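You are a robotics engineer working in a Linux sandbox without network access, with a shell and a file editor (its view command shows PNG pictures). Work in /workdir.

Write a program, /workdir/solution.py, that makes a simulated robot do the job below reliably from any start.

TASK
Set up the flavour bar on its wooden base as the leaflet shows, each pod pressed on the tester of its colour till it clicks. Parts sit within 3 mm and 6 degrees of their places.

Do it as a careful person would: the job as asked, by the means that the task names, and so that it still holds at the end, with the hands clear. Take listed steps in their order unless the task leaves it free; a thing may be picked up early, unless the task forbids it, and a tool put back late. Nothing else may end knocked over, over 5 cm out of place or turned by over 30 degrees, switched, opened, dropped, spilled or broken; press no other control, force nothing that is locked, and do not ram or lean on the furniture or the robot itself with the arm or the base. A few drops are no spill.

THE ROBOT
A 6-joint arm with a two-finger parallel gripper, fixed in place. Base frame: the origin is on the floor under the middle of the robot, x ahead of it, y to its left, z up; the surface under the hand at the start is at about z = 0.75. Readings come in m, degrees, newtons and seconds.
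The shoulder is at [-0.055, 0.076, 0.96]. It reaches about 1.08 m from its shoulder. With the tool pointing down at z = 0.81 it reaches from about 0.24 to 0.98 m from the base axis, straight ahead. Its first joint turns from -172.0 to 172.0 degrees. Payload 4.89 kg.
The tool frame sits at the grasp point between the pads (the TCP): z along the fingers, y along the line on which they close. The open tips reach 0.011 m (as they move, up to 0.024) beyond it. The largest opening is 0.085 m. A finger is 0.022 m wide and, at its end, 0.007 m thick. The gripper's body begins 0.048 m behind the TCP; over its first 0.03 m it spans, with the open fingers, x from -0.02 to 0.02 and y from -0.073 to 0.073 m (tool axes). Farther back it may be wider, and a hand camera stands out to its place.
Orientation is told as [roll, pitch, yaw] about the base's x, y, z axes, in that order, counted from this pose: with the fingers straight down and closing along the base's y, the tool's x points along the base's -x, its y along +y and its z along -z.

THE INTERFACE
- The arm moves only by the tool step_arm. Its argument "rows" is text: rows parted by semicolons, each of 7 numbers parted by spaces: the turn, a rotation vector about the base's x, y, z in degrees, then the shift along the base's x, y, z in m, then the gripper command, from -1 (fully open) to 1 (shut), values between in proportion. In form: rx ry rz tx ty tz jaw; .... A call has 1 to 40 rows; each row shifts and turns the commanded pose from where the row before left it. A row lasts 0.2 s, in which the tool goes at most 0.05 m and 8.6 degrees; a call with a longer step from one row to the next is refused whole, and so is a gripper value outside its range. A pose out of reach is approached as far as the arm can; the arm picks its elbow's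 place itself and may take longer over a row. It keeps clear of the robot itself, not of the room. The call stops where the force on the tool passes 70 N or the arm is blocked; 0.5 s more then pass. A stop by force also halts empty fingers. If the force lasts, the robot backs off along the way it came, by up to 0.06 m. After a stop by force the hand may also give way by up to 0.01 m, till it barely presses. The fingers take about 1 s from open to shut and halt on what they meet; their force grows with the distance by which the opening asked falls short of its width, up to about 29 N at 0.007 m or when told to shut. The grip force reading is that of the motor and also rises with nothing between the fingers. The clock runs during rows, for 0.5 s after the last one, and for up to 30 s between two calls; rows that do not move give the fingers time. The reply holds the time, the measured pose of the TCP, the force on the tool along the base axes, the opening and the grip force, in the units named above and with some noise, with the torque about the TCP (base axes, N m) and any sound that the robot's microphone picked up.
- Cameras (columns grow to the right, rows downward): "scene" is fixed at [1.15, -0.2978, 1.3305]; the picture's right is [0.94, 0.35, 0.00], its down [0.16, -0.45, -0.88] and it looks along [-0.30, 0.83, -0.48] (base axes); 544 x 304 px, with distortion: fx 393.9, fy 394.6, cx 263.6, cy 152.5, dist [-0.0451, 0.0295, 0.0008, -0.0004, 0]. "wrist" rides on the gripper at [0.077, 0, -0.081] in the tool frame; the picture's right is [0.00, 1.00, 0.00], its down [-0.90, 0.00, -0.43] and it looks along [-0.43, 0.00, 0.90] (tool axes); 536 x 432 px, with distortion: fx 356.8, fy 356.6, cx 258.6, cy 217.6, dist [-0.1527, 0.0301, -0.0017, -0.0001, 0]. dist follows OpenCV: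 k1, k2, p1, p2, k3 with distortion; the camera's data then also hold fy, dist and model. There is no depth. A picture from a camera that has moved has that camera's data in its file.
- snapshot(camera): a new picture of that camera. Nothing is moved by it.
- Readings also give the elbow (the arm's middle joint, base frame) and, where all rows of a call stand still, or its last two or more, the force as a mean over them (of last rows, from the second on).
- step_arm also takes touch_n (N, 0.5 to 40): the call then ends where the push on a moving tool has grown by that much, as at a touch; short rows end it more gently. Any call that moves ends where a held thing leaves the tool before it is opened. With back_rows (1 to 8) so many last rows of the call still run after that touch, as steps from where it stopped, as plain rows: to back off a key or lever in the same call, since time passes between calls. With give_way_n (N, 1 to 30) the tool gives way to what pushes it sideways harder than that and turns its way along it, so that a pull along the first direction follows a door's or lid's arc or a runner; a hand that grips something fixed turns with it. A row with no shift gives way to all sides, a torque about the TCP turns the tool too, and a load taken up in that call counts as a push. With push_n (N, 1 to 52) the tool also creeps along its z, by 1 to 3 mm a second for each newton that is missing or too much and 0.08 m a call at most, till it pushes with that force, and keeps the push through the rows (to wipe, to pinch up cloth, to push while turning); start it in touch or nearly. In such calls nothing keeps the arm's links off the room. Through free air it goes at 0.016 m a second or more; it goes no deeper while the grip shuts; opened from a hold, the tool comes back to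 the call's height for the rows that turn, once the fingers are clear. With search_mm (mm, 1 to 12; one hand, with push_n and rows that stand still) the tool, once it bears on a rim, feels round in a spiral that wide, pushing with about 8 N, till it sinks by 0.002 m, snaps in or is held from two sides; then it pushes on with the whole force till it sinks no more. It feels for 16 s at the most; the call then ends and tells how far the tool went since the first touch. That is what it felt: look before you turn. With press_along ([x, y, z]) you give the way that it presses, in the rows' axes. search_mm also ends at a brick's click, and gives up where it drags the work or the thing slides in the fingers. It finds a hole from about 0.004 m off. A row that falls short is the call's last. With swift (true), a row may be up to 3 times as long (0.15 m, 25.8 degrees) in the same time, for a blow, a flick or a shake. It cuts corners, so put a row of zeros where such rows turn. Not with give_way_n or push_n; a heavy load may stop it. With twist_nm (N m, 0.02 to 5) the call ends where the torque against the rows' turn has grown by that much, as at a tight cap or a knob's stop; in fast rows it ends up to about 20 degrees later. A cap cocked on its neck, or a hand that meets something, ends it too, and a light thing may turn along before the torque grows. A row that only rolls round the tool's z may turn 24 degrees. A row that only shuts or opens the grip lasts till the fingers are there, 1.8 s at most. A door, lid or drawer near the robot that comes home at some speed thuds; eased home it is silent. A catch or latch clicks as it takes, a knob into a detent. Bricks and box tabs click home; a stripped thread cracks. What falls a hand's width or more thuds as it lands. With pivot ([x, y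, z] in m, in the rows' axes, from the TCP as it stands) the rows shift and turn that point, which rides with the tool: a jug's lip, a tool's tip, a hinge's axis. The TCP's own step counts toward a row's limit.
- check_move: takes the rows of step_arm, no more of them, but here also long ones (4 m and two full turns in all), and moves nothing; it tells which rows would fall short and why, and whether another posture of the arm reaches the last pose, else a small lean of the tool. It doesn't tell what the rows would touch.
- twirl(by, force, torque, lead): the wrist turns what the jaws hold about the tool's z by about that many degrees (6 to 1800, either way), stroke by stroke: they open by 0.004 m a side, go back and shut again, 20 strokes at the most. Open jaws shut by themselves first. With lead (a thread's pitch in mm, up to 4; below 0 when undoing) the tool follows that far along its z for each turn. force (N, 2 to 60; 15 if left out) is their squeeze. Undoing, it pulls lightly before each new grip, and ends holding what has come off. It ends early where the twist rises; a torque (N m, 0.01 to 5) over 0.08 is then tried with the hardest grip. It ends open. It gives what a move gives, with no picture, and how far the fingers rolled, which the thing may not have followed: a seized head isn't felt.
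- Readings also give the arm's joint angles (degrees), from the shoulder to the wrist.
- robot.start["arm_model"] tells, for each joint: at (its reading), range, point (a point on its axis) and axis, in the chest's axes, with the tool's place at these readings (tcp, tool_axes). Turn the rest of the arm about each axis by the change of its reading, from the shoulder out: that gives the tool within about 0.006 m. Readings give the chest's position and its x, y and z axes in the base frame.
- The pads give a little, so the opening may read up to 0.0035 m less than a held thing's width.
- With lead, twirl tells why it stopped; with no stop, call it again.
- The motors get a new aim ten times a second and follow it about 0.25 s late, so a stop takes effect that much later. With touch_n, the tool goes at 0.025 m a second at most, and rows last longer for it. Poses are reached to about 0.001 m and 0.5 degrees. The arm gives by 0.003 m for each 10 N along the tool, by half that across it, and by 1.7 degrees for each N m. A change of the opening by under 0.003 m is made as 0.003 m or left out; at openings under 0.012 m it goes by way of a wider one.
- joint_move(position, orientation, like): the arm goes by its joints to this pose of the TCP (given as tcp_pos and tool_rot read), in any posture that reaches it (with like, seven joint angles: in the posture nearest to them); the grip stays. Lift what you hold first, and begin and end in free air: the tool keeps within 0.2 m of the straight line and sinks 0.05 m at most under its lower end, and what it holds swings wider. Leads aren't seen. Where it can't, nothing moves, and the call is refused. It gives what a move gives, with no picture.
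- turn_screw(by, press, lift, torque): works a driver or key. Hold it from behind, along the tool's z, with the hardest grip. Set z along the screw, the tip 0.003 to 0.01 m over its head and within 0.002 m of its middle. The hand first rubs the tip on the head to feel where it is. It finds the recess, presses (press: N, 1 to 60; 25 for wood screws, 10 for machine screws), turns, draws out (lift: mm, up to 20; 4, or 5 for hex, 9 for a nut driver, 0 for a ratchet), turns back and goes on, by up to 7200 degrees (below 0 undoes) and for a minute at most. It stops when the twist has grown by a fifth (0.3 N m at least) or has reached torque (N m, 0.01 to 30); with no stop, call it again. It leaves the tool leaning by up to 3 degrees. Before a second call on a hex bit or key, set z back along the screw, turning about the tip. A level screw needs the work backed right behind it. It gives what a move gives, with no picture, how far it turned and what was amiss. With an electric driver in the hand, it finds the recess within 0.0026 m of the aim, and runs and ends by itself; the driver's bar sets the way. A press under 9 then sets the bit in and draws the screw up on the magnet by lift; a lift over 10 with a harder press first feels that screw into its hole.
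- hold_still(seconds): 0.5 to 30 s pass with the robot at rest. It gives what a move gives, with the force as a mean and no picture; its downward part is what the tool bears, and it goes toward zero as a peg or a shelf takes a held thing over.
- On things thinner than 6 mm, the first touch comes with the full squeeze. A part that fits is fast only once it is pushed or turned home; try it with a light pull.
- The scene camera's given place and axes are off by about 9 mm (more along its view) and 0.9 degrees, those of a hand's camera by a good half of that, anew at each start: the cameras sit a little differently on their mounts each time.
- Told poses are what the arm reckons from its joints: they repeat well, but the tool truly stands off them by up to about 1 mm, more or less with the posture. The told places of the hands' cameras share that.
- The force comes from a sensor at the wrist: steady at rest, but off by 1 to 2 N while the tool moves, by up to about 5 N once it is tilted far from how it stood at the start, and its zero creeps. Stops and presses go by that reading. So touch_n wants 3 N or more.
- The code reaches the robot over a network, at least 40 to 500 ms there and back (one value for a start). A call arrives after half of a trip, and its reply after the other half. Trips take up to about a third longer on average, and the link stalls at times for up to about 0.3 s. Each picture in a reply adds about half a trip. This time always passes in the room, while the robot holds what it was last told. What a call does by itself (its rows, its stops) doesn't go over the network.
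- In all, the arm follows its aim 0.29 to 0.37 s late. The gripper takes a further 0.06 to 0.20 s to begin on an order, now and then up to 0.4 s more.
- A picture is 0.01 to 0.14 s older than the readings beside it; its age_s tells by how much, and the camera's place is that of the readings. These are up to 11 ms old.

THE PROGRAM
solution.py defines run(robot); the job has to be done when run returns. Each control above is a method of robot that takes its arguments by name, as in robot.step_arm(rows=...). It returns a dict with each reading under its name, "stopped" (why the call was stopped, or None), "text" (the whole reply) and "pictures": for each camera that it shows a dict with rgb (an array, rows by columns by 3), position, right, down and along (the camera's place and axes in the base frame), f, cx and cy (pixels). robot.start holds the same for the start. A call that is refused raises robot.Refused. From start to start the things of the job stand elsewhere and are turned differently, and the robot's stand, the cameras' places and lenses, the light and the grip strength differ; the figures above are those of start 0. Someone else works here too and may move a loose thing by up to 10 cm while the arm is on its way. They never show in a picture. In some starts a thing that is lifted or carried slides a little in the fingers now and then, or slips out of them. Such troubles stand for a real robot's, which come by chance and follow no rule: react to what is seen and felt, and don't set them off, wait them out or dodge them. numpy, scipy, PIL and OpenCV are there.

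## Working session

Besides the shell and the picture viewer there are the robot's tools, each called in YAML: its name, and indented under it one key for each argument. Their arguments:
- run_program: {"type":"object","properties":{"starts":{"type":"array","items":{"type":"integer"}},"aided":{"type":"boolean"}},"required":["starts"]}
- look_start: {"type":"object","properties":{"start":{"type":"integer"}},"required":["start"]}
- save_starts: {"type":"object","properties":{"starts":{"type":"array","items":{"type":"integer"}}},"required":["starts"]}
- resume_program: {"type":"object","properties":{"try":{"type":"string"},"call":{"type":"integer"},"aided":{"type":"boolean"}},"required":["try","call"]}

Start 0 reads:
clock: 0.0
tcp_pos: [0.2374, 0.5119, 1.0308]
tool_rot: [0.0, 0.0, 0.0]
contact_force: [0.0, 0.0, 0.0]
ft_torque: [0.0, 0.0, 0.0]
gripper_width: 0.0851
gripper_force: 0.0
joint angles: [56.6, 6.6, 0.0, 99.6, 106.2, 90.0, 56.6]
elbow: [0.0809, 0.045, 1.3821]
chest position: [-0.0001, 0.0, 0.9601]
chest axes: [[1.0, 0.0, 0.0], [0.0, 1.0, 0.0], [0.0, 0.0, 1.0]]
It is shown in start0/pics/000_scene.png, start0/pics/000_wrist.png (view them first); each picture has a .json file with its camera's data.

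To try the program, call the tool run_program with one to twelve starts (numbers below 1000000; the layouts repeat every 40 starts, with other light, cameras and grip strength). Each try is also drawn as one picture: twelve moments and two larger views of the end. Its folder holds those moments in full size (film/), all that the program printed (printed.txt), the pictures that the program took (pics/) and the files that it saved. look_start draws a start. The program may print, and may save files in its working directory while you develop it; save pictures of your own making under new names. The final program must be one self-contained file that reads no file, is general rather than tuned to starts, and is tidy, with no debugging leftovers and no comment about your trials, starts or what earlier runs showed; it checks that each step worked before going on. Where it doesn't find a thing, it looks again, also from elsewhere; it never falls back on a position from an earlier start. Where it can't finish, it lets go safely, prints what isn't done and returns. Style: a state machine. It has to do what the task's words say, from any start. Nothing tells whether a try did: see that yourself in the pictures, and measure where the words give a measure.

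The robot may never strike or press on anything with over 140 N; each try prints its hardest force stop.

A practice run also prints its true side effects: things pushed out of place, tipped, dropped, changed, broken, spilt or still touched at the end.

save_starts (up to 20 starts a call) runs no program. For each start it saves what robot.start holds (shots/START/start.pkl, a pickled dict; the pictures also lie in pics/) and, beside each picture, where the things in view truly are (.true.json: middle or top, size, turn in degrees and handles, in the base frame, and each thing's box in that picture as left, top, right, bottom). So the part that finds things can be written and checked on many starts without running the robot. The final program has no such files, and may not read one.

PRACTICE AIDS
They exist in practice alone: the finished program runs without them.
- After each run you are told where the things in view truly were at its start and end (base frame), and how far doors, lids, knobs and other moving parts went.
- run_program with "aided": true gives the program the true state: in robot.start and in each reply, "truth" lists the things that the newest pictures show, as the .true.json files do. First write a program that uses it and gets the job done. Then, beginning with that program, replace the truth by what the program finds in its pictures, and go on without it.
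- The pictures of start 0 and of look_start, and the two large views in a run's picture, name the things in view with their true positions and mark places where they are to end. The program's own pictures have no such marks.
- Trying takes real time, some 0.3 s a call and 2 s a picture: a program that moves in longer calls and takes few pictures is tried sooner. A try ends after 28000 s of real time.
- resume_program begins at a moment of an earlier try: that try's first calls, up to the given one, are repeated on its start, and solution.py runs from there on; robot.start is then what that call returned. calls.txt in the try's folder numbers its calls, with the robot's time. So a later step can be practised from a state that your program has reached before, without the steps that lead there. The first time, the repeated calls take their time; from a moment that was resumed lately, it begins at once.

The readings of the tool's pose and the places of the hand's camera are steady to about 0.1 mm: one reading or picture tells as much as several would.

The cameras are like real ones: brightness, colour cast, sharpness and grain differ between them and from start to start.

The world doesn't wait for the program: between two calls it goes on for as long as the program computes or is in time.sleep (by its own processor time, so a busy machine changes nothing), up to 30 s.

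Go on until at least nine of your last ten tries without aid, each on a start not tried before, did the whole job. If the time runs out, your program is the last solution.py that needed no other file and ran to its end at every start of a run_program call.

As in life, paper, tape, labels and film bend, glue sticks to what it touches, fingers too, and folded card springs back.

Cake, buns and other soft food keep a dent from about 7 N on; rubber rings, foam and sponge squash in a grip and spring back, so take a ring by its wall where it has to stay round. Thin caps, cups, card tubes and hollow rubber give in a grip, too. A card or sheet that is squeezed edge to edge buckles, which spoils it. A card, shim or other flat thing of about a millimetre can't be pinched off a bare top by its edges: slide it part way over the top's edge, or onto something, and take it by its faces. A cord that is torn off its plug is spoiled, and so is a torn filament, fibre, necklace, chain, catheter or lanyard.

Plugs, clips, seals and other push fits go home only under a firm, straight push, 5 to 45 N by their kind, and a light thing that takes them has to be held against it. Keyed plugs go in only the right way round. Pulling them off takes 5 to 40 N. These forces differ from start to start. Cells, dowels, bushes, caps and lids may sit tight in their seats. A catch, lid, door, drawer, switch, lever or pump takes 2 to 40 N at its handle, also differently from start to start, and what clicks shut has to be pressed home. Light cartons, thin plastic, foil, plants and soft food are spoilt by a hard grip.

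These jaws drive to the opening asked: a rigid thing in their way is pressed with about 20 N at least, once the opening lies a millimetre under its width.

```bash
cd /workdir; ls -laR . | head -50; cat start0/pics/*.json; nproc; python3 -c "import cv2, scipy, numpy; print(cv2.__version__, scipy.__version__, numpy.__version__)"
```

```text
.:
total 16
drwxr-xr-x  4 agent agent 4096 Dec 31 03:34 .
drwxr-xr-x 22 root  root  4096 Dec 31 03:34 ..
drwxr-xr-x  2 agent agent 4096 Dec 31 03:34 pics
drwxr-xr-x  3 agent agent 4096 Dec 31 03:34 start0

./pics:
total 8
drwxr-xr-x 2 agent agent 4096 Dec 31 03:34 .
drwxr-xr-x 4 agent agent 4096 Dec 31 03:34 ..

./start0:
total 12
drwxr-xr-x 3 agent agent 4096 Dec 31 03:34 .
drwxr-xr-x 4 agent agent 4096 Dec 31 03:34 ..
drwxr-xr-x 2 agent agent 4096 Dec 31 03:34 pics

./start0/pics:
total 544
drwxr-xr-x 2 agent agent   4096 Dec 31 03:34 .
drwxr-xr-x 3 agent agent   4096 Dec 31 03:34 ..
-rw-r--r-- 1 agent agent    274 Jan  1  1970 000_scene.json
-rw-r--r-- 1 agent agent 268677 Jan  1  1970 000_scene.png
-rw-r--r-- 1 agent agent    277 Jan  1  1970 000_wrist.json
-rw-r--r-- 1 agent agent 267943 Jan  1  1970 000_wrist.png
{"position": [1.15, -0.2978, 1.3305], "right": [0.9385, 0.3454, 0.0], "down": [0.1645, -0.447, -0.8793], "along": [-0.3037, 0.8251, -0.4763], "f": 393.9, "cx": 263.6, "cy": 152.5, "fy": 394.6, "dist": [-0.0451, 0.0295, 0.0008, -0.0004, 0], "model": "radial", "age_s": 0.081}{"position": [0.1605, 0.5125, 1.1123], "right": [-0.0013, 1.0, -0.0012], "down": [0.9022, 0.0017, 0.4312], "along": [0.4312, -0.0004, -0.9022], "f": 356.8, "cx": 258.6, "cy": 217.6, "fy": 356.6, "dist": [-0.1527, 0.0301, -0.0017, -0.0001, 0], "model": "radial", "age_s": 0.097}2
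4.12.0 1.16.1 2.3.5
```

View /workdir/start0/pics/000_scene.png

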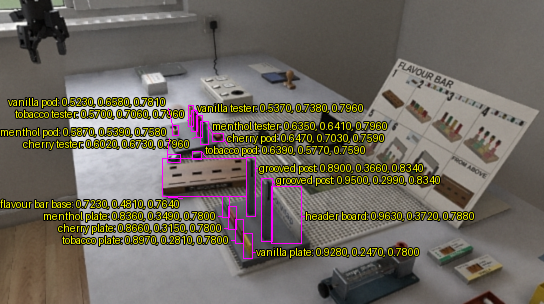

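View /workdir/start0/pics/000_wrist.png

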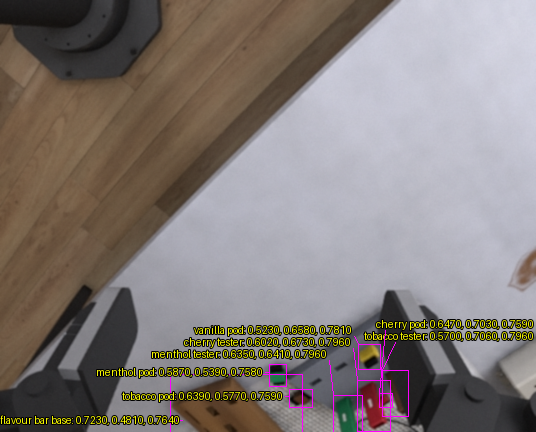

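save_starts:
  starts: [0,1,2,3,4,5,6,7,8,9,10,11,12,13,14,15,16,17,18,19]

```text
shots/0: start.pkl, pics/000_scene.true.json, pics/000_wrist.true.json
shots/1: start.pkl, pics/000_scene.true.json, pics/000_wrist.true.json
shots/2: start.pkl, pics/000_scene.true.json, pics/000_wrist.true.json
shots/3: start.pkl, pics/000_scene.true.json, pics/000_wrist.true.json
shots/4: start.pkl, pics/000_scene.true.json, pics/000_wrist.true.json
shots/5: start.pkl, pics/000_scene.true.json, pics/000_wrist.true.json
shots/6: start.pkl, pics/000_scene.true.json, pics/000_wrist.true.json
shots/7: start.pkl, pics/000_scene.true.json, pics/000_wrist.true.json
shots/8: start.pkl, pics/000_scene.true.json, pics/000_wrist.true.json
shots/9: start.pkl, pics/000_scene.true.json, pics/000_wrist.true.json
shots/10: start.pkl, pics/000_scene.true.json, pics/000_wrist.true.json
shots/11: start.pkl, pics/000_scene.true.json, pics/000_wrist.true.json
shots/12: start.pkl, pics/000_scene.true.json, pics/000_wrist.true.json
shots/13: start.pkl, pics/000_scene.true.json, pics/000_wrist.true.json
shots/14: start.pkl, pics/000_scene.true.json, pics/000_wrist.true.json
shots/15: start.pkl, pics/000_scene.true.json, pics/000_wrist.true.json
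shots/16: start.pkl, pics/000_scene.true.json, pics/000_wrist.true.json
shots/17: start.pkl, pics/000_scene.true.json, pics/000_wrist.true.json
shots/18: start.pkl, pics/000_scene.true.json, pics/000_wrist.true.json
shots/19: start.pkl, pics/000_scene.true.json, pics/000_wrist.true.json
```

look_start:
  start: 1

```text
clock: 0.0
tcp_pos: [0.3732, 0.4887, 1.0292]
tool_rot: [0.0, 0.0, 0.1]
contact_force: [0.0, 0.0, 0.0]
ft_torque: [0.0, 0.0, 0.0]
gripper_width: 0.0851
gripper_force: 0.1
joint angles: [44.0, 11.8, 0.0, 93.7, 105.5, 90.0, 43.9]
elbow: [0.118, 0.066, 1.376]
chest position: [-0.0, 0.0001, 0.9601]
chest axes: [[1.0, 0.0004, 0.0], [-0.0004, 1.0, 0.0], [0.0, 0.0, 1.0]]
pictures: runs/002_start1/pics/000_scene.png, runs/002_start1/pics/000_wrist.png
```

```bash
cd /workdir; ls . shots/0 shots/0/pics runs runs/*; cat shots/0/pics/000_scene.true.json; echo; python3 -c "
import pickle
d=pickle.load(open('shots/0/start.pkl','rb'))
for k,v in d.items():
    if k!='pictures': print(k,':',v)
for k,v in d['pictures'].items():
    print(k,{a:(b if a!='rgb' else b.shape) for a,b in v.items()})
"
```

```text
.:
pics
runs
shots
start0

runs:
002_start1

runs/002_start1:
pics

shots/0:
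pics
start.pkl

shots/0/pics:
000_scene.json
000_scene.png
000_scene.true.json
000_wrist.json
000_wrist.png
000_wrist.true.json
{"time_s": 0.0, "things": [{"name": "flavour bar base", "centre": [0.723, 0.481, 0.764], "size": [0.23, 0.11, 0.024], "yaw": 30.0, "tilt": 1, "foot_top_z": [0.75, 0.778], "box": [162, 158, 246, 196]}, {"name": "tobacco plate", "centre": [0.897, 0.281, 0.78], "size": [0.04, 0.004, 0.044], "yaw": -48.0, "tilt": 0, "foot_top_z": [0.758, 0.802], "box": [235, 219, 243, 243]}, {"name": "tobacco tester", "centre": [0.57, 0.706, 0.796], "size": [0.024, 0.013, 0.078], "yaw": -45.0, "tilt": 0, "foot_top_z": [0.757, 0.835], "box": [191, 110, 197, 131]}, {"name": "menthol plate", "centre": [0.836, 0.349, 0.78], "size": [0.04, 0.004, 0.044], "yaw": -48.0, "tilt": 0, "foot_top_z": [0.758, 0.802], "box": [222, 196, 229, 217]}, {"name": "menthol tester", "centre": [0.635, 0.641, 0.796], "size": [0.024, 0.013, 0.078], "yaw": -45.0, "tilt": 0, "foot_top_z": [0.757, 0.835], "box": [200, 121, 208, 144]}, {"name": "vanilla plate", "centre": [0.928, 0.247, 0.78], "size": [0.04, 0.004, 0.044], "yaw": -48.0, "tilt": 0, "foot_top_z": [0.758, 0.802], "box": [243, 233, 252, 258]}, {"name": "vanilla tester", "centre": [0.537, 0.738, 0.796], "size": [0.024, 0.013, 0.078], "yaw": -45.0, "tilt": 0, "foot_top_z": [0.757, 0.835], "box": [188, 105, 193, 126]}, {"name": "cherry plate", "centre": [0.866, 0.315, 0.78], "size": [0.04, 0.004, 0.044], "yaw": -48.0, "tilt": 0, "foot_top_z": [0.758, 0.802], "box": [228, 206, 236, 229]}, {"name": "cherry tester", "centre": [0.602, 0.673, 0.796], "size": [0.024, 0.013, 0.078], "yaw": -45.0, "tilt": 0, "foot_top_z": [0.757, 0.835], "box": [196, 115, 202, 137]}, {"name": "grooved post", "centre": [0.89, 0.366, 0.834], "size": [0.018, 0.014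, 0.155], "yaw": -48.0, "tilt": 0, "foot_top_z": [0.757, 0.912], "box": [246, 157, 255, 216]}, {"name": "grooved post", "centre": [0.95, 0.299, 0.834], "size": [0.018, 0.014, 0.155], "yaw": -48.0, "tilt": 0, "foot_top_z": [0.757, 0.912], "box": [261, 178, 272, 241]}, {"name": "header board", "centre": [0.963, 0.372, 0.788], "size": [0.17, 0.004, 0.06], "yaw": -48.0, "tilt": 0, "foot_top_z": [0.758, 0.818], "box": [271, 186, 301, 243]}, {"name": "tobacco pod", "centre": [0.639, 0.577, 0.759], "size": [0.024, 0.013, 0.035], "yaw": 42.0, "tilt": 90, "foot_top_z": [0.753, 0.766], "box": [192, 151, 201, 159]}, {"name": "menthol pod", "centre": [0.587, 0.539, 0.758], "size": [0.024, 0.013, 0.035], "yaw": -79.0, "tilt": 101, "foot_top_z": [0.748, 0.768], "box": [167, 154, 180, 162]}, {"name": "vanilla pod", "centre": [0.523, 0.658, 0.781], "size": [0.024, 0.013, 0.035], "yaw": -45.0, "tilt": 0, "foot_top_z": [0.763, 0.798], "box": [172, 125, 178, 135]}, {"name": "cherry pod", "centre": [0.647, 0.703, 0.759], "size": [0.024, 0.013, 0.035], "yaw": -39.0, "tilt": 90, "foot_top_z": [0.753, 0.766], "box": [212, 133, 223, 141]}]}
stopped : None
text : clock: 0.0
tcp_pos: [0.2374, 0.5119, 1.0308]
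tool_rot: [0.0, 0.0, 0.0]
contact_force: [0.0, 0.0, 0.0]
ft_torque: [0.0, 0.0, 0.0]
gripper_width: 0.0851
gripper_force: 0.0
joint angles: [56.6, 6.6, 0.0, 99.6, 106.2, 90.0, 56.6]
elbow: [0.0809, 0.045, 1.3821]
chest position: [-0.0001, 0.0, 0.9601]
chest axes: [[1.0, 0.0, 0.0], [0.0, 1.0, 0.0], [0.0, 0.0, 1.0]]
clock : 0.0
tcp_pos : [0.2374, 0.5119, 1.0308]
tool_rot : [0.0, 0.0, 0.0]
contact_force : [0.0, 0.0, 0.0]
ft_torque : [0.0, 0.0, 0.0]
gripper_width : 0.0851
gripper_force : 0.0
joint angles : [56.6, 6.6, 0.0, 99.6, 106.2, 90.0, 56.6]
elbow : [0.0809, 0.045, 1.3821]
chest position : [-0.0001, 0.0, 0.9601]
chest axes : [[1.0, 0.0, 0.0], [0.0, 1.0, 0.0], [0.0, 0.0, 1.0]]
arm_model : {'at': [56.58, 6.6, 0.0, 99.62, 106.2, 90.02, 56.56], 'range': [[-170.0, 170.0], [-95.0, 112.0], [0.0, 0.0], [2.0, 164.0], [-66.0, 273.0], [-170.0, 170.0], [-175.0, 175.0]], 'point': [[0.06, 0.0, 0.0], [-0.0552, 0.076, 0.0], [-0.0552, 0.076, 0.0], [0.081, 0.0446, 0.4222], [0.2883, 0.3588, 0.3127], [0.1823, 0.4287, 0.3127], [0.2374, 0.5122, 0.2127]], 'axis': [[0.0, 0.0, 1.0], [-0.8347, 0.5507, 0.0], [0.0, 0.0, 0.0], [-0.8347, 0.5507, 0.0], [0.8347, -0.5507, 0.0], [-0.5507, -0.8347, 0.0003], [0.0001, -0.0005, -1.0]], 'slides': [False, False, False, False, False, False, False], 'tcp': [0.2374, 0.5121, 0.0707], 'tool_axes': [[-1.0, -0.0004, -0.0001], [-0.0004, 1.0, -0.0005], [0.0001, -0.0005, -1.0]]}
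scene {'position': array([ 1.15  , -0.2978,  1.3305]), 'right': array([0.9385, 0.3454, 0.    ]), 'down': array([ 0.1645, -0.447 , -0.8793]), 'along': array([-0.3037,  0.8251, -0.4763]), 'f': 393.9, 'cx': 263.6, 'cy': 152.5, 'fy': 394.6, 'dist': array([-0.0451,  0.0295,  0.0008, -0.0004,  0.    ]), 'model': 'radial', 'age_s': 0.081, 'rgb': (304, 544, 3)}
wrist {'position': array([0.1605, 0.5125, 1.1123]), 'right': array([-0.0013,  1.    , -0.0012]), 'down': array([0.9022, 0.0017, 0.4312]), 'along': array([ 4.312e-01, -4.000e-04, -9.022e-01]), 'f': 356.8, 'cx': 258.6, 'cy': 217.6, 'fy': 356.6, 'dist': array([-1.527e-01,  3.010e-02, -1.700e-03, -1.000e-04,  0.000e+00]), 'model': 'radial', 'age_s': 0.097, 'rgb': (432, 536, 3)}
```

View /workdir/runs/002_start1/pics/000_scene.png

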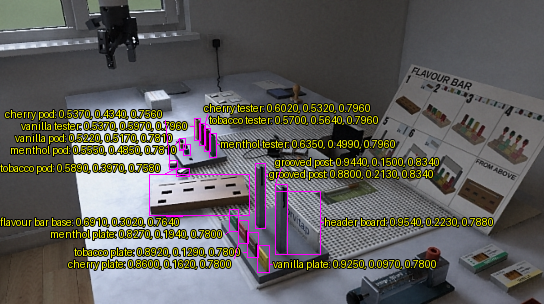

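```bash
cd /workdir; mkdir -p v; python3 -c "
import cv2
for s in [0,1]:
    im=cv2.imread(f'shots/{s}/pics/000_scene.png')
    cv2.imwrite(f'v/s{s}.png',cv2.resize(im,None,fx=3,fy=3,interpolation=cv2.INTER_CUBIC))
"
python3 -c "
import json,pickle
for s in range(20):
    t=json.load(open(f'shots/{s}/pics/000_scene.true.json'))['things']
    d=pickle.load(open(f'shots/{s}/start.pkl','rb'))
    print('== start',s,d['tcp_pos'],d['chest position'],d['pictures']['scene']['position'],d['arm_model']['point'][1])
    if s<4:
      for x in t: print('  ',x['name'],x['centre'],x['size'],x['yaw'],x['tilt'],x['foot_top_z'])
    else:
      print('   ',len(t),[(x['name'],x['centre'],x['yaw'],x['tilt']) for x in t if 'pod' in x['name'] or 'base' in x['name']])
"
```

```text
== start 0 [0.2374, 0.5119, 1.0308] [-0.0001, 0.0, 0.9601] [ 1.15   -0.2978  1.3305] [-0.0552, 0.076, 0.0]
   flavour bar base [0.723, 0.481, 0.764] [0.23, 0.11, 0.024] 30.0 1 [0.75, 0.778]
   tobacco plate [0.897, 0.281, 0.78] [0.04, 0.004, 0.044] -48.0 0 [0.758, 0.802]
   tobacco tester [0.57, 0.706, 0.796] [0.024, 0.013, 0.078] -45.0 0 [0.757, 0.835]
   menthol plate [0.836, 0.349, 0.78] [0.04, 0.004, 0.044] -48.0 0 [0.758, 0.802]
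   menthol tester [0.635, 0.641, 0.796] [0.024, 0.013, 0.078] -45.0 0 [0.757, 0.835]
   vanilla plate [0.928, 0.247, 0.78] [0.04, 0.004, 0.044] -48.0 0 [0.758, 0.802]
   vanilla tester [0.537, 0.738, 0.796] [0.024, 0.013, 0.078] -45.0 0 [0.757, 0.835]
   cherry plate [0.866, 0.315, 0.78] [0.04, 0.004, 0.044] -48.0 0 [0.758, 0.802]
   cherry tester [0.602, 0.673, 0.796] [0.024, 0.013, 0.078] -45.0 0 [0.757, 0.835]
   grooved post [0.89, 0.366, 0.834] [0.018, 0.014, 0.155] -48.0 0 [0.757, 0.912]
   grooved post [0.95, 0.299, 0.834] [0.018, 0.014, 0.155] -48.0 0 [0.757, 0.912]
   header board [0.963, 0.372, 0.788] [0.17, 0.004, 0.06] -48.0 0 [0.758, 0.818]
   tobacco pod [0.639, 0.577, 0.759] [0.024, 0.013, 0.035] 42.0 90 [0.753, 0.766]
   menthol pod [0.587, 0.539, 0.758] [0.024, 0.013, 0.035] -79.0 101 [0.748, 0.768]
   vanilla pod [0.523, 0.658, 0.781] [0.024, 0.013, 0.035] -45.0 0 [0.763, 0.798]
   cherry pod [0.647, 0.703, 0.759] [0.024, 0.013, 0.035] -39.0 90 [0.753, 0.766]
== start 1 [0.3732, 0.4887, 1.0292] [-0.0, 0.0001, 0.9601] [ 1.1291 -0.4628  1.2761] [-0.0358, 0.0993, 0.0]
   flavour bar base [0.691, 0.302, 0.764] [0.23, 0.11, 0.024] -150.0 1 [0.75, 0.777]
   tobacco plate [0.892, 0.129, 0.78] [0.04, 0.004, 0.044] -45.0 0 [0.758, 0.802]
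   tobacco tester [0.57, 0.564, 0.796] [0.024, 0.013, 0.078] -45.0 0 [0.757, 0.835]
   menthol plate [0.827, 0.194, 0.78] [0.04, 0.004, 0.044] -45.0 0 [0.758, 0.802]
   menthol tester [0.635, 0.499, 0.796] [0.024, 0.013, 0.078] -45.0 0 [0.757, 0.835]
   vanilla plate [0.925, 0.097, 0.78] [0.04, 0.004, 0.044] -45.0 0 [0.758, 0.802]
   vanilla tester [0.537, 0.597, 0.796] [0.024, 0.013, 0.078] -45.0 0 [0.757, 0.835]
   cherry plate [0.86, 0.162, 0.78] [0.04, 0.004, 0.044] -45.0 0 [0.758, 0.802]
   cherry tester [0.602, 0.532, 0.796] [0.024, 0.013, 0.078] -45.0 0 [0.757, 0.835]
   grooved post [0.88, 0.213, 0.834] [0.018, 0.014, 0.155] -45.0 0 [0.757, 0.912]
   grooved post [0.944, 0.15, 0.834] [0.018, 0.014, 0.155] -45.0 0 [0.757, 0.912]
   header board [0.954, 0.223, 0.788] [0.17, 0.004, 0.06] -45.0 0 [0.758, 0.818]
   tobacco pod [0.589, 0.397, 0.758] [0.024, 0.013, 0.035] -112.0 93 [0.749, 0.767]
   menthol pod [0.555, 0.485, 0.781] [0.024, 0.013, 0.035] -45.0 0 [0.763, 0.798]
   vanilla pod [0.522, 0.517, 0.781] [0.024, 0.013, 0.035] -45.0 0 [0.763, 0.798]
   cherry pod [0.537, 0.434, 0.756] [0.024, 0.013, 0.035] -151.0 90 [0.75, 0.763]
== start 2 [0.5516, 0.2963, 1.0945] [-0.0, 0.0, 0.9602] [-0.5897  0.5905  1.2939] [0.0185, 0.1316, 0.0]
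   flavour bar base [0.614, 0.453, 0.764] [0.23, 0.11, 0.024] -154.0 1 [0.75, 0.777]
   tobacco plate [0.786, 0.305, 0.78] [0.04, 0.004, 0.044] -45.0 0 [0.758, 0.802]
   tobacco tester [0.464, 0.741, 0.796] [0.024, 0.013, 0.078] -45.0 0 [0.757, 0.835]
   menthol plate [0.721, 0.371, 0.78] [0.04, 0.004, 0.044] -45.0 0 [0.758, 0.802]
   menthol tester [0.529, 0.676, 0.796] [0.024, 0.013, 0.078] -45.0 0 [0.757, 0.835]
   vanilla plate [0.819, 0.273, 0.78] [0.04, 0.004, 0.044] -45.0 0 [0.758, 0.802]
   vanilla tester [0.431, 0.774, 0.796] [0.024, 0.013, 0.078] -45.0 0 [0.757, 0.835]
   cherry plate [0.754, 0.338, 0.78] [0.04, 0.004, 0.044] -45.0 0 [0.758, 0.802]
   cherry tester [0.496, 0.709, 0.796] [0.024, 0.013, 0.078] -45.0 0 [0.757, 0.835]
   grooved post [0.774, 0.39, 0.834] [0.018, 0.014, 0.155] -45.0 0 [0.757, 0.912]
   grooved post [0.838, 0.326, 0.834] [0.018, 0.014, 0.155] -45.0 0 [0.757, 0.912]
   header board [0.848, 0.4, 0.788] [0.17, 0.004, 0.06] -45.0 0 [0.758, 0.818]
   tobacco pod [0.449, 0.599, 0.756] [0.024, 0.013, 0.035] 34.0 90 [0.75, 0.763]
   menthol pod [0.449, 0.661, 0.781] [0.024, 0.013, 0.035] -45.0 0 [0.763, 0.798]
   vanilla pod [0.416, 0.694, 0.781] [0.024, 0.013, 0.035] -45.0 0 [0.763, 0.798]
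   cherry pod [0.398, 0.643, 0.756] [0.024, 0.013, 0.035] -96.0 90 [0.75, 0.763]
== start 3 [0.4324, 0.2073, 1.0288] [-0.0001, -0.0, 0.9601] [ 0.7799 -0.8012  1.3573] [0.0343, 0.1356, 0.0]
   flavour bar base [0.725, 0.488, 0.765] [0.23, 0.11, 0.024] 139.0 0 [0.753, 0.777]
   tobacco plate [0.868, 0.24, 0.78] [0.04, 0.004, 0.044] -39.0 0 [0.758, 0.802]
   tobacco tester [0.535, 0.67, 0.796] [0.024, 0.013, 0.078] -45.0 0 [0.757, 0.835]
   menthol plate [0.796, 0.298, 0.78] [0.04, 0.004, 0.044] -39.0 0 [0.758, 0.802]
   menthol tester [0.6, 0.605, 0.796] [0.024, 0.013, 0.078] -45.0 0 [0.757, 0.835]
   vanilla plate [0.903, 0.211, 0.78] [0.04, 0.004, 0.044] -39.0 0 [0.758, 0.802]
   vanilla tester [0.502, 0.703, 0.796] [0.024, 0.013, 0.078] -45.0 0 [0.757, 0.835]
   cherry plate [0.832, 0.269, 0.78] [0.04, 0.004, 0.044] -39.0 0 [0.758, 0.802]
   cherry tester [0.567, 0.638, 0.796] [0.024, 0.013, 0.078] -45.0 0 [0.757, 0.835]
   grooved post [0.847, 0.323, 0.834] [0.018, 0.014, 0.155] -39.0 0 [0.757, 0.912]
   grooved post [0.917, 0.266, 0.834] [0.018, 0.014, 0.155] -39.0 0 [0.757, 0.912]
   header board [0.919, 0.34, 0.788] [0.17, 0.004, 0.06] -39.0 0 [0.758, 0.818]
   tobacco pod [0.577, 0.501, 0.759] [0.024, 0.013, 0.035] -123.0 90 [0.753, 0.766]
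   menthol pod [0.518, 0.526, 0.756] [0.024, 0.013, 0.035] -158.0 90 [0.75, 0.763]
   vanilla pod [0.487, 0.623, 0.781] [0.024, 0.013, 0.035] -45.0 0 [0.763, 0.798]
   cherry pod [0.405, 0.638, 0.756] [0.024, 0.013, 0.035] 13.0 90 [0.75, 0.763]
== start 4 [0.5538, 0.0857, 1.0706] [-0.0001, -0.0, 0.9601] [ 1.0023 -0.4916  1.2066] [0.0737, 0.1373, 0.0]
    16 [('flavour bar base', [0.749, 0.363, 0.764], 39.0, 1), ('tobacco pod', [0.495, 0.479, 0.756], -129.0, 90), ('menthol pod', [0.457, 0.512, 0.756], 83.0, 90), ('vanilla pod', [0.487, 0.552, 0.781], -45.0, 0), ('cherry pod', [0.609, 0.605, 0.759], -143.0, 90)]
== start 5 [0.1342, 0.4827, 1.0762] [-0.0001, -0.0, 0.9599] [ 1.0995 -0.3465  1.3347] [-0.0655, 0.0574, 0.0]
    16 [('flavour bar base', [0.669, 0.342, 0.764], 49.0, 1), ('tobacco pod', [0.583, 0.499, 0.759], -103.0, 90), ('menthol pod', [0.484, 0.555, 0.781], -45.0, 0), ('vanilla pod', [0.452, 0.588, 0.781], -45.0, 0), ('cherry pod', [0.381, 0.585, 0.756], 64.0, 90)]
== start 6 [0.214, 0.518, 1.1058] [-0.0001, 0.0, 0.9602] [ 1.0297 -0.313   1.3364] [-0.0584, 0.0709, 0.0]
    16 [('flavour bar base', [0.693, 0.582, 0.765], -138.0, 0), ('tobacco pod', [0.47, 0.637, 0.756], 160.0, 90), ('menthol pod', [0.52, 0.661, 0.781], -45.0, 0), ('vanilla pod', [0.52, 0.596, 0.756], -152.0, 90), ('cherry pod', [0.654, 0.696, 0.759], -177.0, 90)]
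== start 7 [0.1493, 0.4795, 1.0016] [-0.0, -0.0, 0.9599] [ 1.1887 -0.3317  1.2803] [-0.0635, 0.0616, 0.0]
    16 [('flavour bar base', [0.738, 0.443, 0.764], 55.0, 1), ('tobacco pod', [0.544, 0.565, 0.781], -49.0, 0), ('menthol pod', [0.488, 0.555, 0.756], 7.0, 90), ('vanilla pod', [0.632, 0.57, 0.759], -154.0, 90), ('cherry pod', [0.452, 0.668, 0.781], -49.0, 0)]
== start 8 [0.2732, 0.4984, 1.0652] [0.0001, -0.0, 0.96] [-0.0676  0.9759  1.2099] [-0.0495, 0.084, 0.0]
    16 [('flavour bar base', [0.718, 0.558, 0.765], -36.0, 0), ('tobacco pod', [0.552, 0.629, 0.781], -45.0, 0), ('menthol pod', [0.519, 0.661, 0.781], -45.0, 0), ('vanilla pod', [0.49, 0.627, 0.756], -148.0, 90), ('cherry pod', [0.549, 0.804, 0.759], -157.0, 90)]
== start 9 [0.3467, 0.3918, 1.0426] [-0.0002, 0.0002, 0.9602] [-0.0932  0.9188  1.1476] [-0.0245, 0.1091, 0.0]
    16 [('flavour bar base', [0.703, 0.349, 0.764], 31.0, 1), ('tobacco pod', [0.482, 0.496, 0.756], 50.0, 90), ('menthol pod', [0.527, 0.52, 0.781], -33.0, 0), ('vanilla pod', [0.601, 0.462, 0.759], 40.0, 90), ('cherry pod', [0.418, 0.609, 0.759], 54.0, 79)]
== start 10 [0.5729, 0.0118, 1.0873] [0.0, -0.0001, 0.96] [ 1.1718 -0.4831  1.2668] [0.093, 0.134, 0.0]
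    16 [('flavour bar base', [0.72, 0.344, 0.764], -76.0, 1), ('tobacco pod', [0.623, 0.487, 0.781], -45.0, 0), ('menthol pod', [0.534, 0.507, 0.756], 140.0, 90), ('vanilla pod', [0.558, 0.552, 0.781], -45.0, 0), ('cherry pod', [0.729, 0.551, 0.759], 26.0, 90)]
== start 11 [0.6293, 0.0344, 1.0156] [-0.0002, -0.0001, 0.9601] [-0.1391  0.8019  1.2211] [0.0843, 0.1358, 0.0]
    16 [('flavour bar base', [0.623, 0.346, 0.764], 48.0, 1), ('tobacco pod', [0.545, 0.467, 0.759], 52.0, 90), ('menthol pod', [0.452, 0.454, 0.756], -144.0, 90), ('vanilla pod', [0.416, 0.552, 0.781], -45.0, 0), ('cherry pod', [0.384, 0.585, 0.781], -45.0, 0)]
== start 12 [0.3069, 0.5561, 1.073] [-0.0001, 0.0, 0.9601] [-0.2831  0.8077  1.0872] [-0.0507, 0.0824, 0.0]
    16 [('flavour bar base', [0.598, 0.423, 0.764], -153.0, 1), ('tobacco pod', [0.455, 0.466, 0.759], -153.0, 88), ('menthol pod', [0.5, 0.508, 0.759], -165.0, 90), ('vanilla pod', [0.381, 0.588, 0.781], -45.0, 0), ('cherry pod', [0.33, 0.672, 0.758], -164.0, 100)]
== start 13 [0.5526, 0.2623, 1.0961] [0.0001, 0.0001, 0.96] [ 1.1925 -0.2508  1.2441] [0.0263, 0.1338, 0.0]
    16 [('flavour bar base', [0.692, 0.506, 0.765], 80.0, 0), ('tobacco pod', [0.513, 0.597, 0.781], -46.0, 0), ('menthol pod', [0.568, 0.572, 0.759], 46.0, 90), ('vanilla pod', [0.451, 0.588, 0.756], 93.0, 90), ('cherry pod', [0.485, 0.557, 0.756], 16.0, 90)]
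== start 14 [0.5592, -0.0401, 1.0842] [0.0001, -0.0002, 0.96] [ 1.1296 -0.5158  1.1288] [0.1075, 0.1296, 0.0]
    16 [('flavour bar base', [0.722, 0.387, 0.764], -120.0, 1), ('tobacco pod', [0.645, 0.488, 0.759], 136.0, 90), ('menthol pod', [0.555, 0.555, 0.781], -45.0, 0), ('vanilla pod', [0.672, 0.535, 0.759], -174.0, 90), ('cherry pod', [0.44, 0.599, 0.756], -128.0, 90)]
== start 15 [0.3182, 0.5141, 1.0395] [-0.0001, -0.0001, 0.96] [ 1.1095 -0.6555  1.408 ] [-0.0455, 0.089, 0.0]
    16 [('flavour bar base', [0.712, 0.474, 0.764], 58.0, 1), ('tobacco pod', [0.588, 0.593, 0.781], -45.0, 0), ('menthol pod', [0.651, 0.573, 0.759], -7.0, 90), ('vanilla pod', [0.603, 0.535, 0.759], -89.0, 99), ('cherry pod', [0.531, 0.582, 0.756], -137.0, 90)]
== start 16 [0.5772, 0.0898, 1.1002] [0.0, 0.0001, 0.9599] [ 1.2249 -0.3167  1.102 ] [0.072, 0.1375, 0.0]
    16 [('flavour bar base', [0.558, 0.392, 0.764], 85.0, 1), ('tobacco pod', [0.36, 0.538, 0.756], 57.0, 90), ('menthol pod', [0.411, 0.489, 0.756], 135.0, 90), ('vanilla pod', [0.381, 0.588, 0.781], -45.0, 0), ('cherry pod', [0.427, 0.704, 0.759], 63.0, 90)]
== start 17 [0.3962, 0.2599, 1.1063] [-0.0002, -0.0, 0.9599] [-0.3326  0.6423  1.2436] [0.0144, 0.1302, 0.0]
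    16 [('flavour bar base', [0.488, 0.423, 0.764], 58.0, 1), ('tobacco pod', [0.412, 0.559, 0.781], -47.0, 0), ('menthol pod', [0.38, 0.525, 0.756], -142.0, 90), ('vanilla pod', [0.35, 0.626, 0.781], -47.0, 0), ('cherry pod', [0.307, 0.718, 0.758], 167.0, 100)]
== start 18 [0.5387, 0.0874, 1.0606] [0.0002, 0.0, 0.96] [-0.2014  0.594   1.2881] [0.0736, 0.1373, 0.0]
    16 [('flavour bar base', [0.717, 0.421, 0.764], 56.0, 1), ('tobacco pod', [0.469, 0.572, 0.756], 47.0, 90), ('menthol pod', [0.555, 0.5, 0.757], 153.0, 87), ('vanilla pod', [0.487, 0.623, 0.781], -45.0, 0), ('cherry pod', [0.404, 0.638, 0.756], 37.0, 90)]
== start 19 [0.4132, 0.1787, 1.0591] [0.0, 0.0002, 0.96] [-0.0508  0.9645  1.1092] [0.0431, 0.137, 0.0]
    16 [('flavour bar base', [0.749, 0.422, 0.764], -146.0, 1), ('tobacco pod', [0.521, 0.522, 0.756], 26.0, 90), ('menthol pod', [0.483, 0.565, 0.756], -134.0, 90), ('vanilla pod', [0.523, 0.588, 0.781], -45.0, 0), ('cherry pod', [0.49, 0.62, 0.781], -45.0, 0)]
```

View /workdir/v/s0.png

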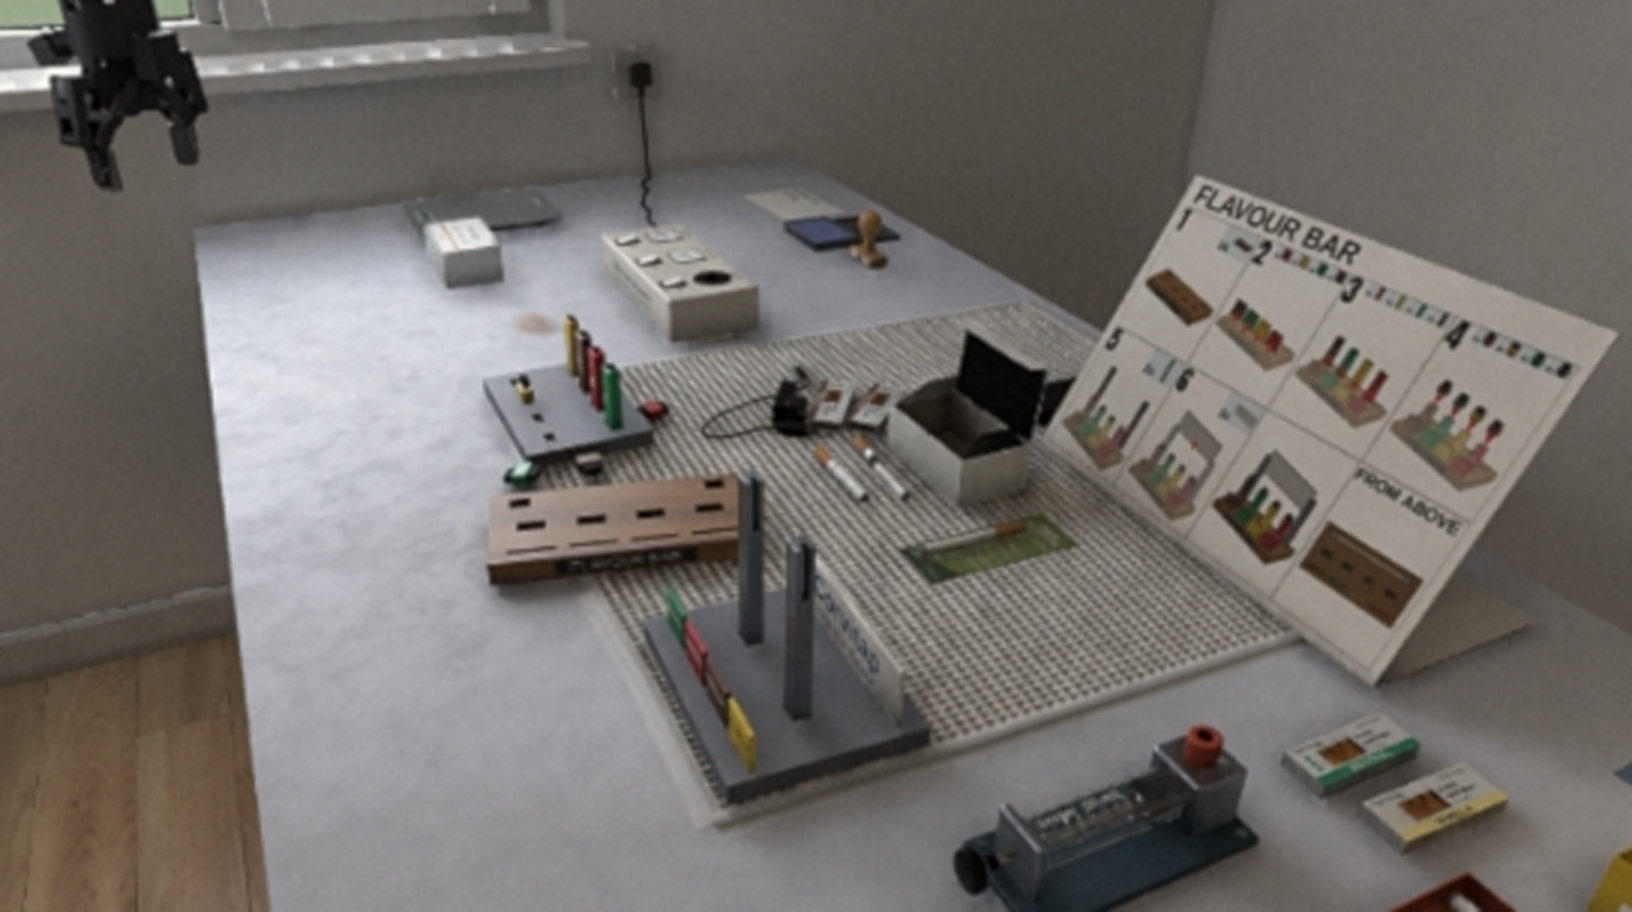

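```bash
cd /workdir; python3 -c "
import cv2,numpy as np
for k in range(2):
    ims=[]
    for s in range(k*10,k*10+10):
        im=cv2.imread(f'shots/{s}/pics/000_scene.png'); print(s,im.shape, cv2.imread(f'shots/{s}/pics/000_wrist.png').shape)
        im=cv2.resize(im,(640,358))
        cv2.putText(im,str(s),(5,25),0,0.9,(0,255,255),2)
        ims.append(im)
    ims+= [np.zeros_like(ims[0])]*2
    cv2.imwrite(f'v/sheet{k}.png',np.vstack([np.hstack(ims[i*3:i*3+3]) for i in range(4)]))
"
```

```text
0 (304, 544, 3) (432, 536, 3)
1 (304, 544, 3) (432, 536, 3)
2 (304, 544, 3) (432, 536, 3)
3 (304, 544, 3) (432, 536, 3)
4 (304, 544, 3) (432, 536, 3)
5 (304, 544, 3) (432, 536, 3)
6 (304, 544, 3) (432, 536, 3)
7 (304, 544, 3) (432, 536, 3)
8 (304, 544, 3) (432, 536, 3)
9 (304, 544, 3) (432, 536, 3)
10 (304, 544, 3) (432, 536, 3)
11 (304, 544, 3) (432, 536, 3)
12 (304, 544, 3) (432, 536, 3)
13 (304, 544, 3) (432, 536, 3)
14 (304, 544, 3) (432, 536, 3)
15 (304, 544, 3) (432, 536, 3)
16 (304, 544, 3) (432, 536, 3)
17 (304, 544, 3) (432, 536, 3)
18 (304, 544, 3) (432, 536, 3)
19 (304, 544, 3) (432, 536, 3)
```

View /workdir/v/sheet0.png

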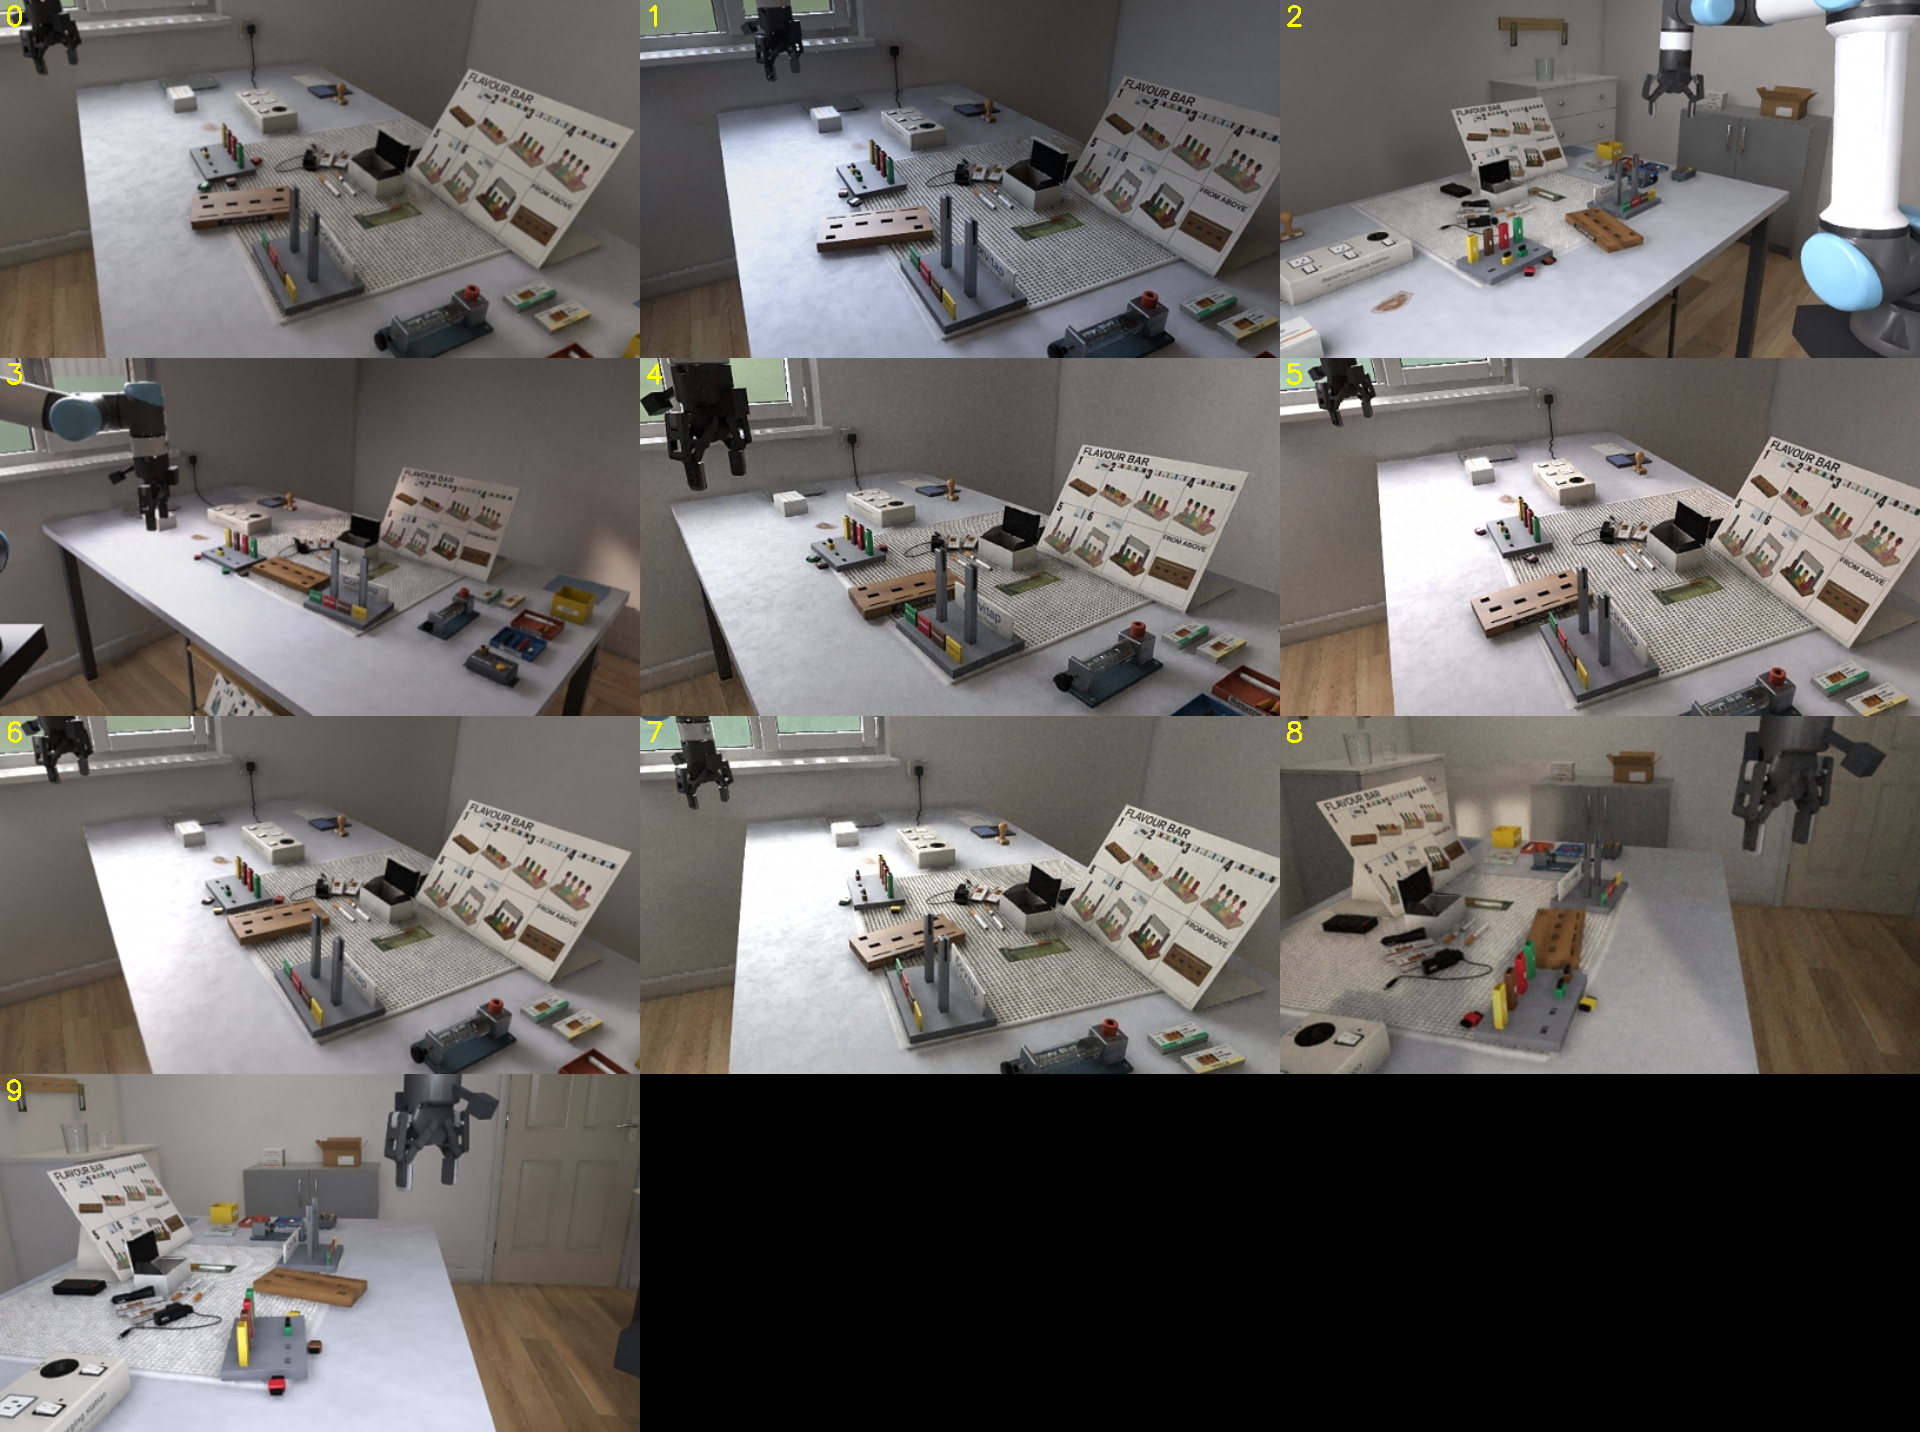

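save_starts:
  starts: [20,21,22,23,24,25,26,27,28,29,30,31,32,33,34,35,36,37,38,39]

```text
shots/20: start.pkl, pics/000_scene.true.json, pics/000_wrist.true.json
shots/21: start.pkl, pics/000_scene.true.json, pics/000_wrist.true.json
shots/22: start.pkl, pics/000_scene.true.json, pics/000_wrist.true.json
shots/23: start.pkl, pics/000_scene.true.json, pics/000_wrist.true.json
shots/24: start.pkl, pics/000_scene.true.json, pics/000_wrist.true.json
shots/25: start.pkl, pics/000_scene.true.json, pics/000_wrist.true.json
shots/26: start.pkl, pics/000_scene.true.json, pics/000_wrist.true.json
shots/27: start.pkl, pics/000_scene.true.json, pics/000_wrist.true.json
shots/28: start.pkl, pics/000_scene.true.json, pics/000_wrist.true.json
shots/29: start.pkl, pics/000_scene.true.json, pics/000_wrist.true.json
shots/30: start.pkl, pics/000_scene.true.json, pics/000_wrist.true.json
shots/31: start.pkl, pics/000_scene.true.json, pics/000_wrist.true.json
shots/32: start.pkl, pics/000_scene.true.json, pics/000_wrist.true.json
shots/33: start.pkl, pics/000_scene.true.json, pics/000_wrist.true.json
shots/34: start.pkl, pics/000_scene.true.json, pics/000_wrist.true.json
shots/35: start.pkl, pics/000_scene.true.json, pics/000_wrist.true.json
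shots/36: start.pkl, pics/000_scene.true.json, pics/000_wrist.true.json
shots/37: start.pkl, pics/000_scene.true.json, pics/000_wrist.true.json
shots/38: start.pkl, pics/000_scene.true.json, pics/000_wrist.true.json
shots/39: start.pkl, pics/000_scene.true.json, pics/000_wrist.true.json
```

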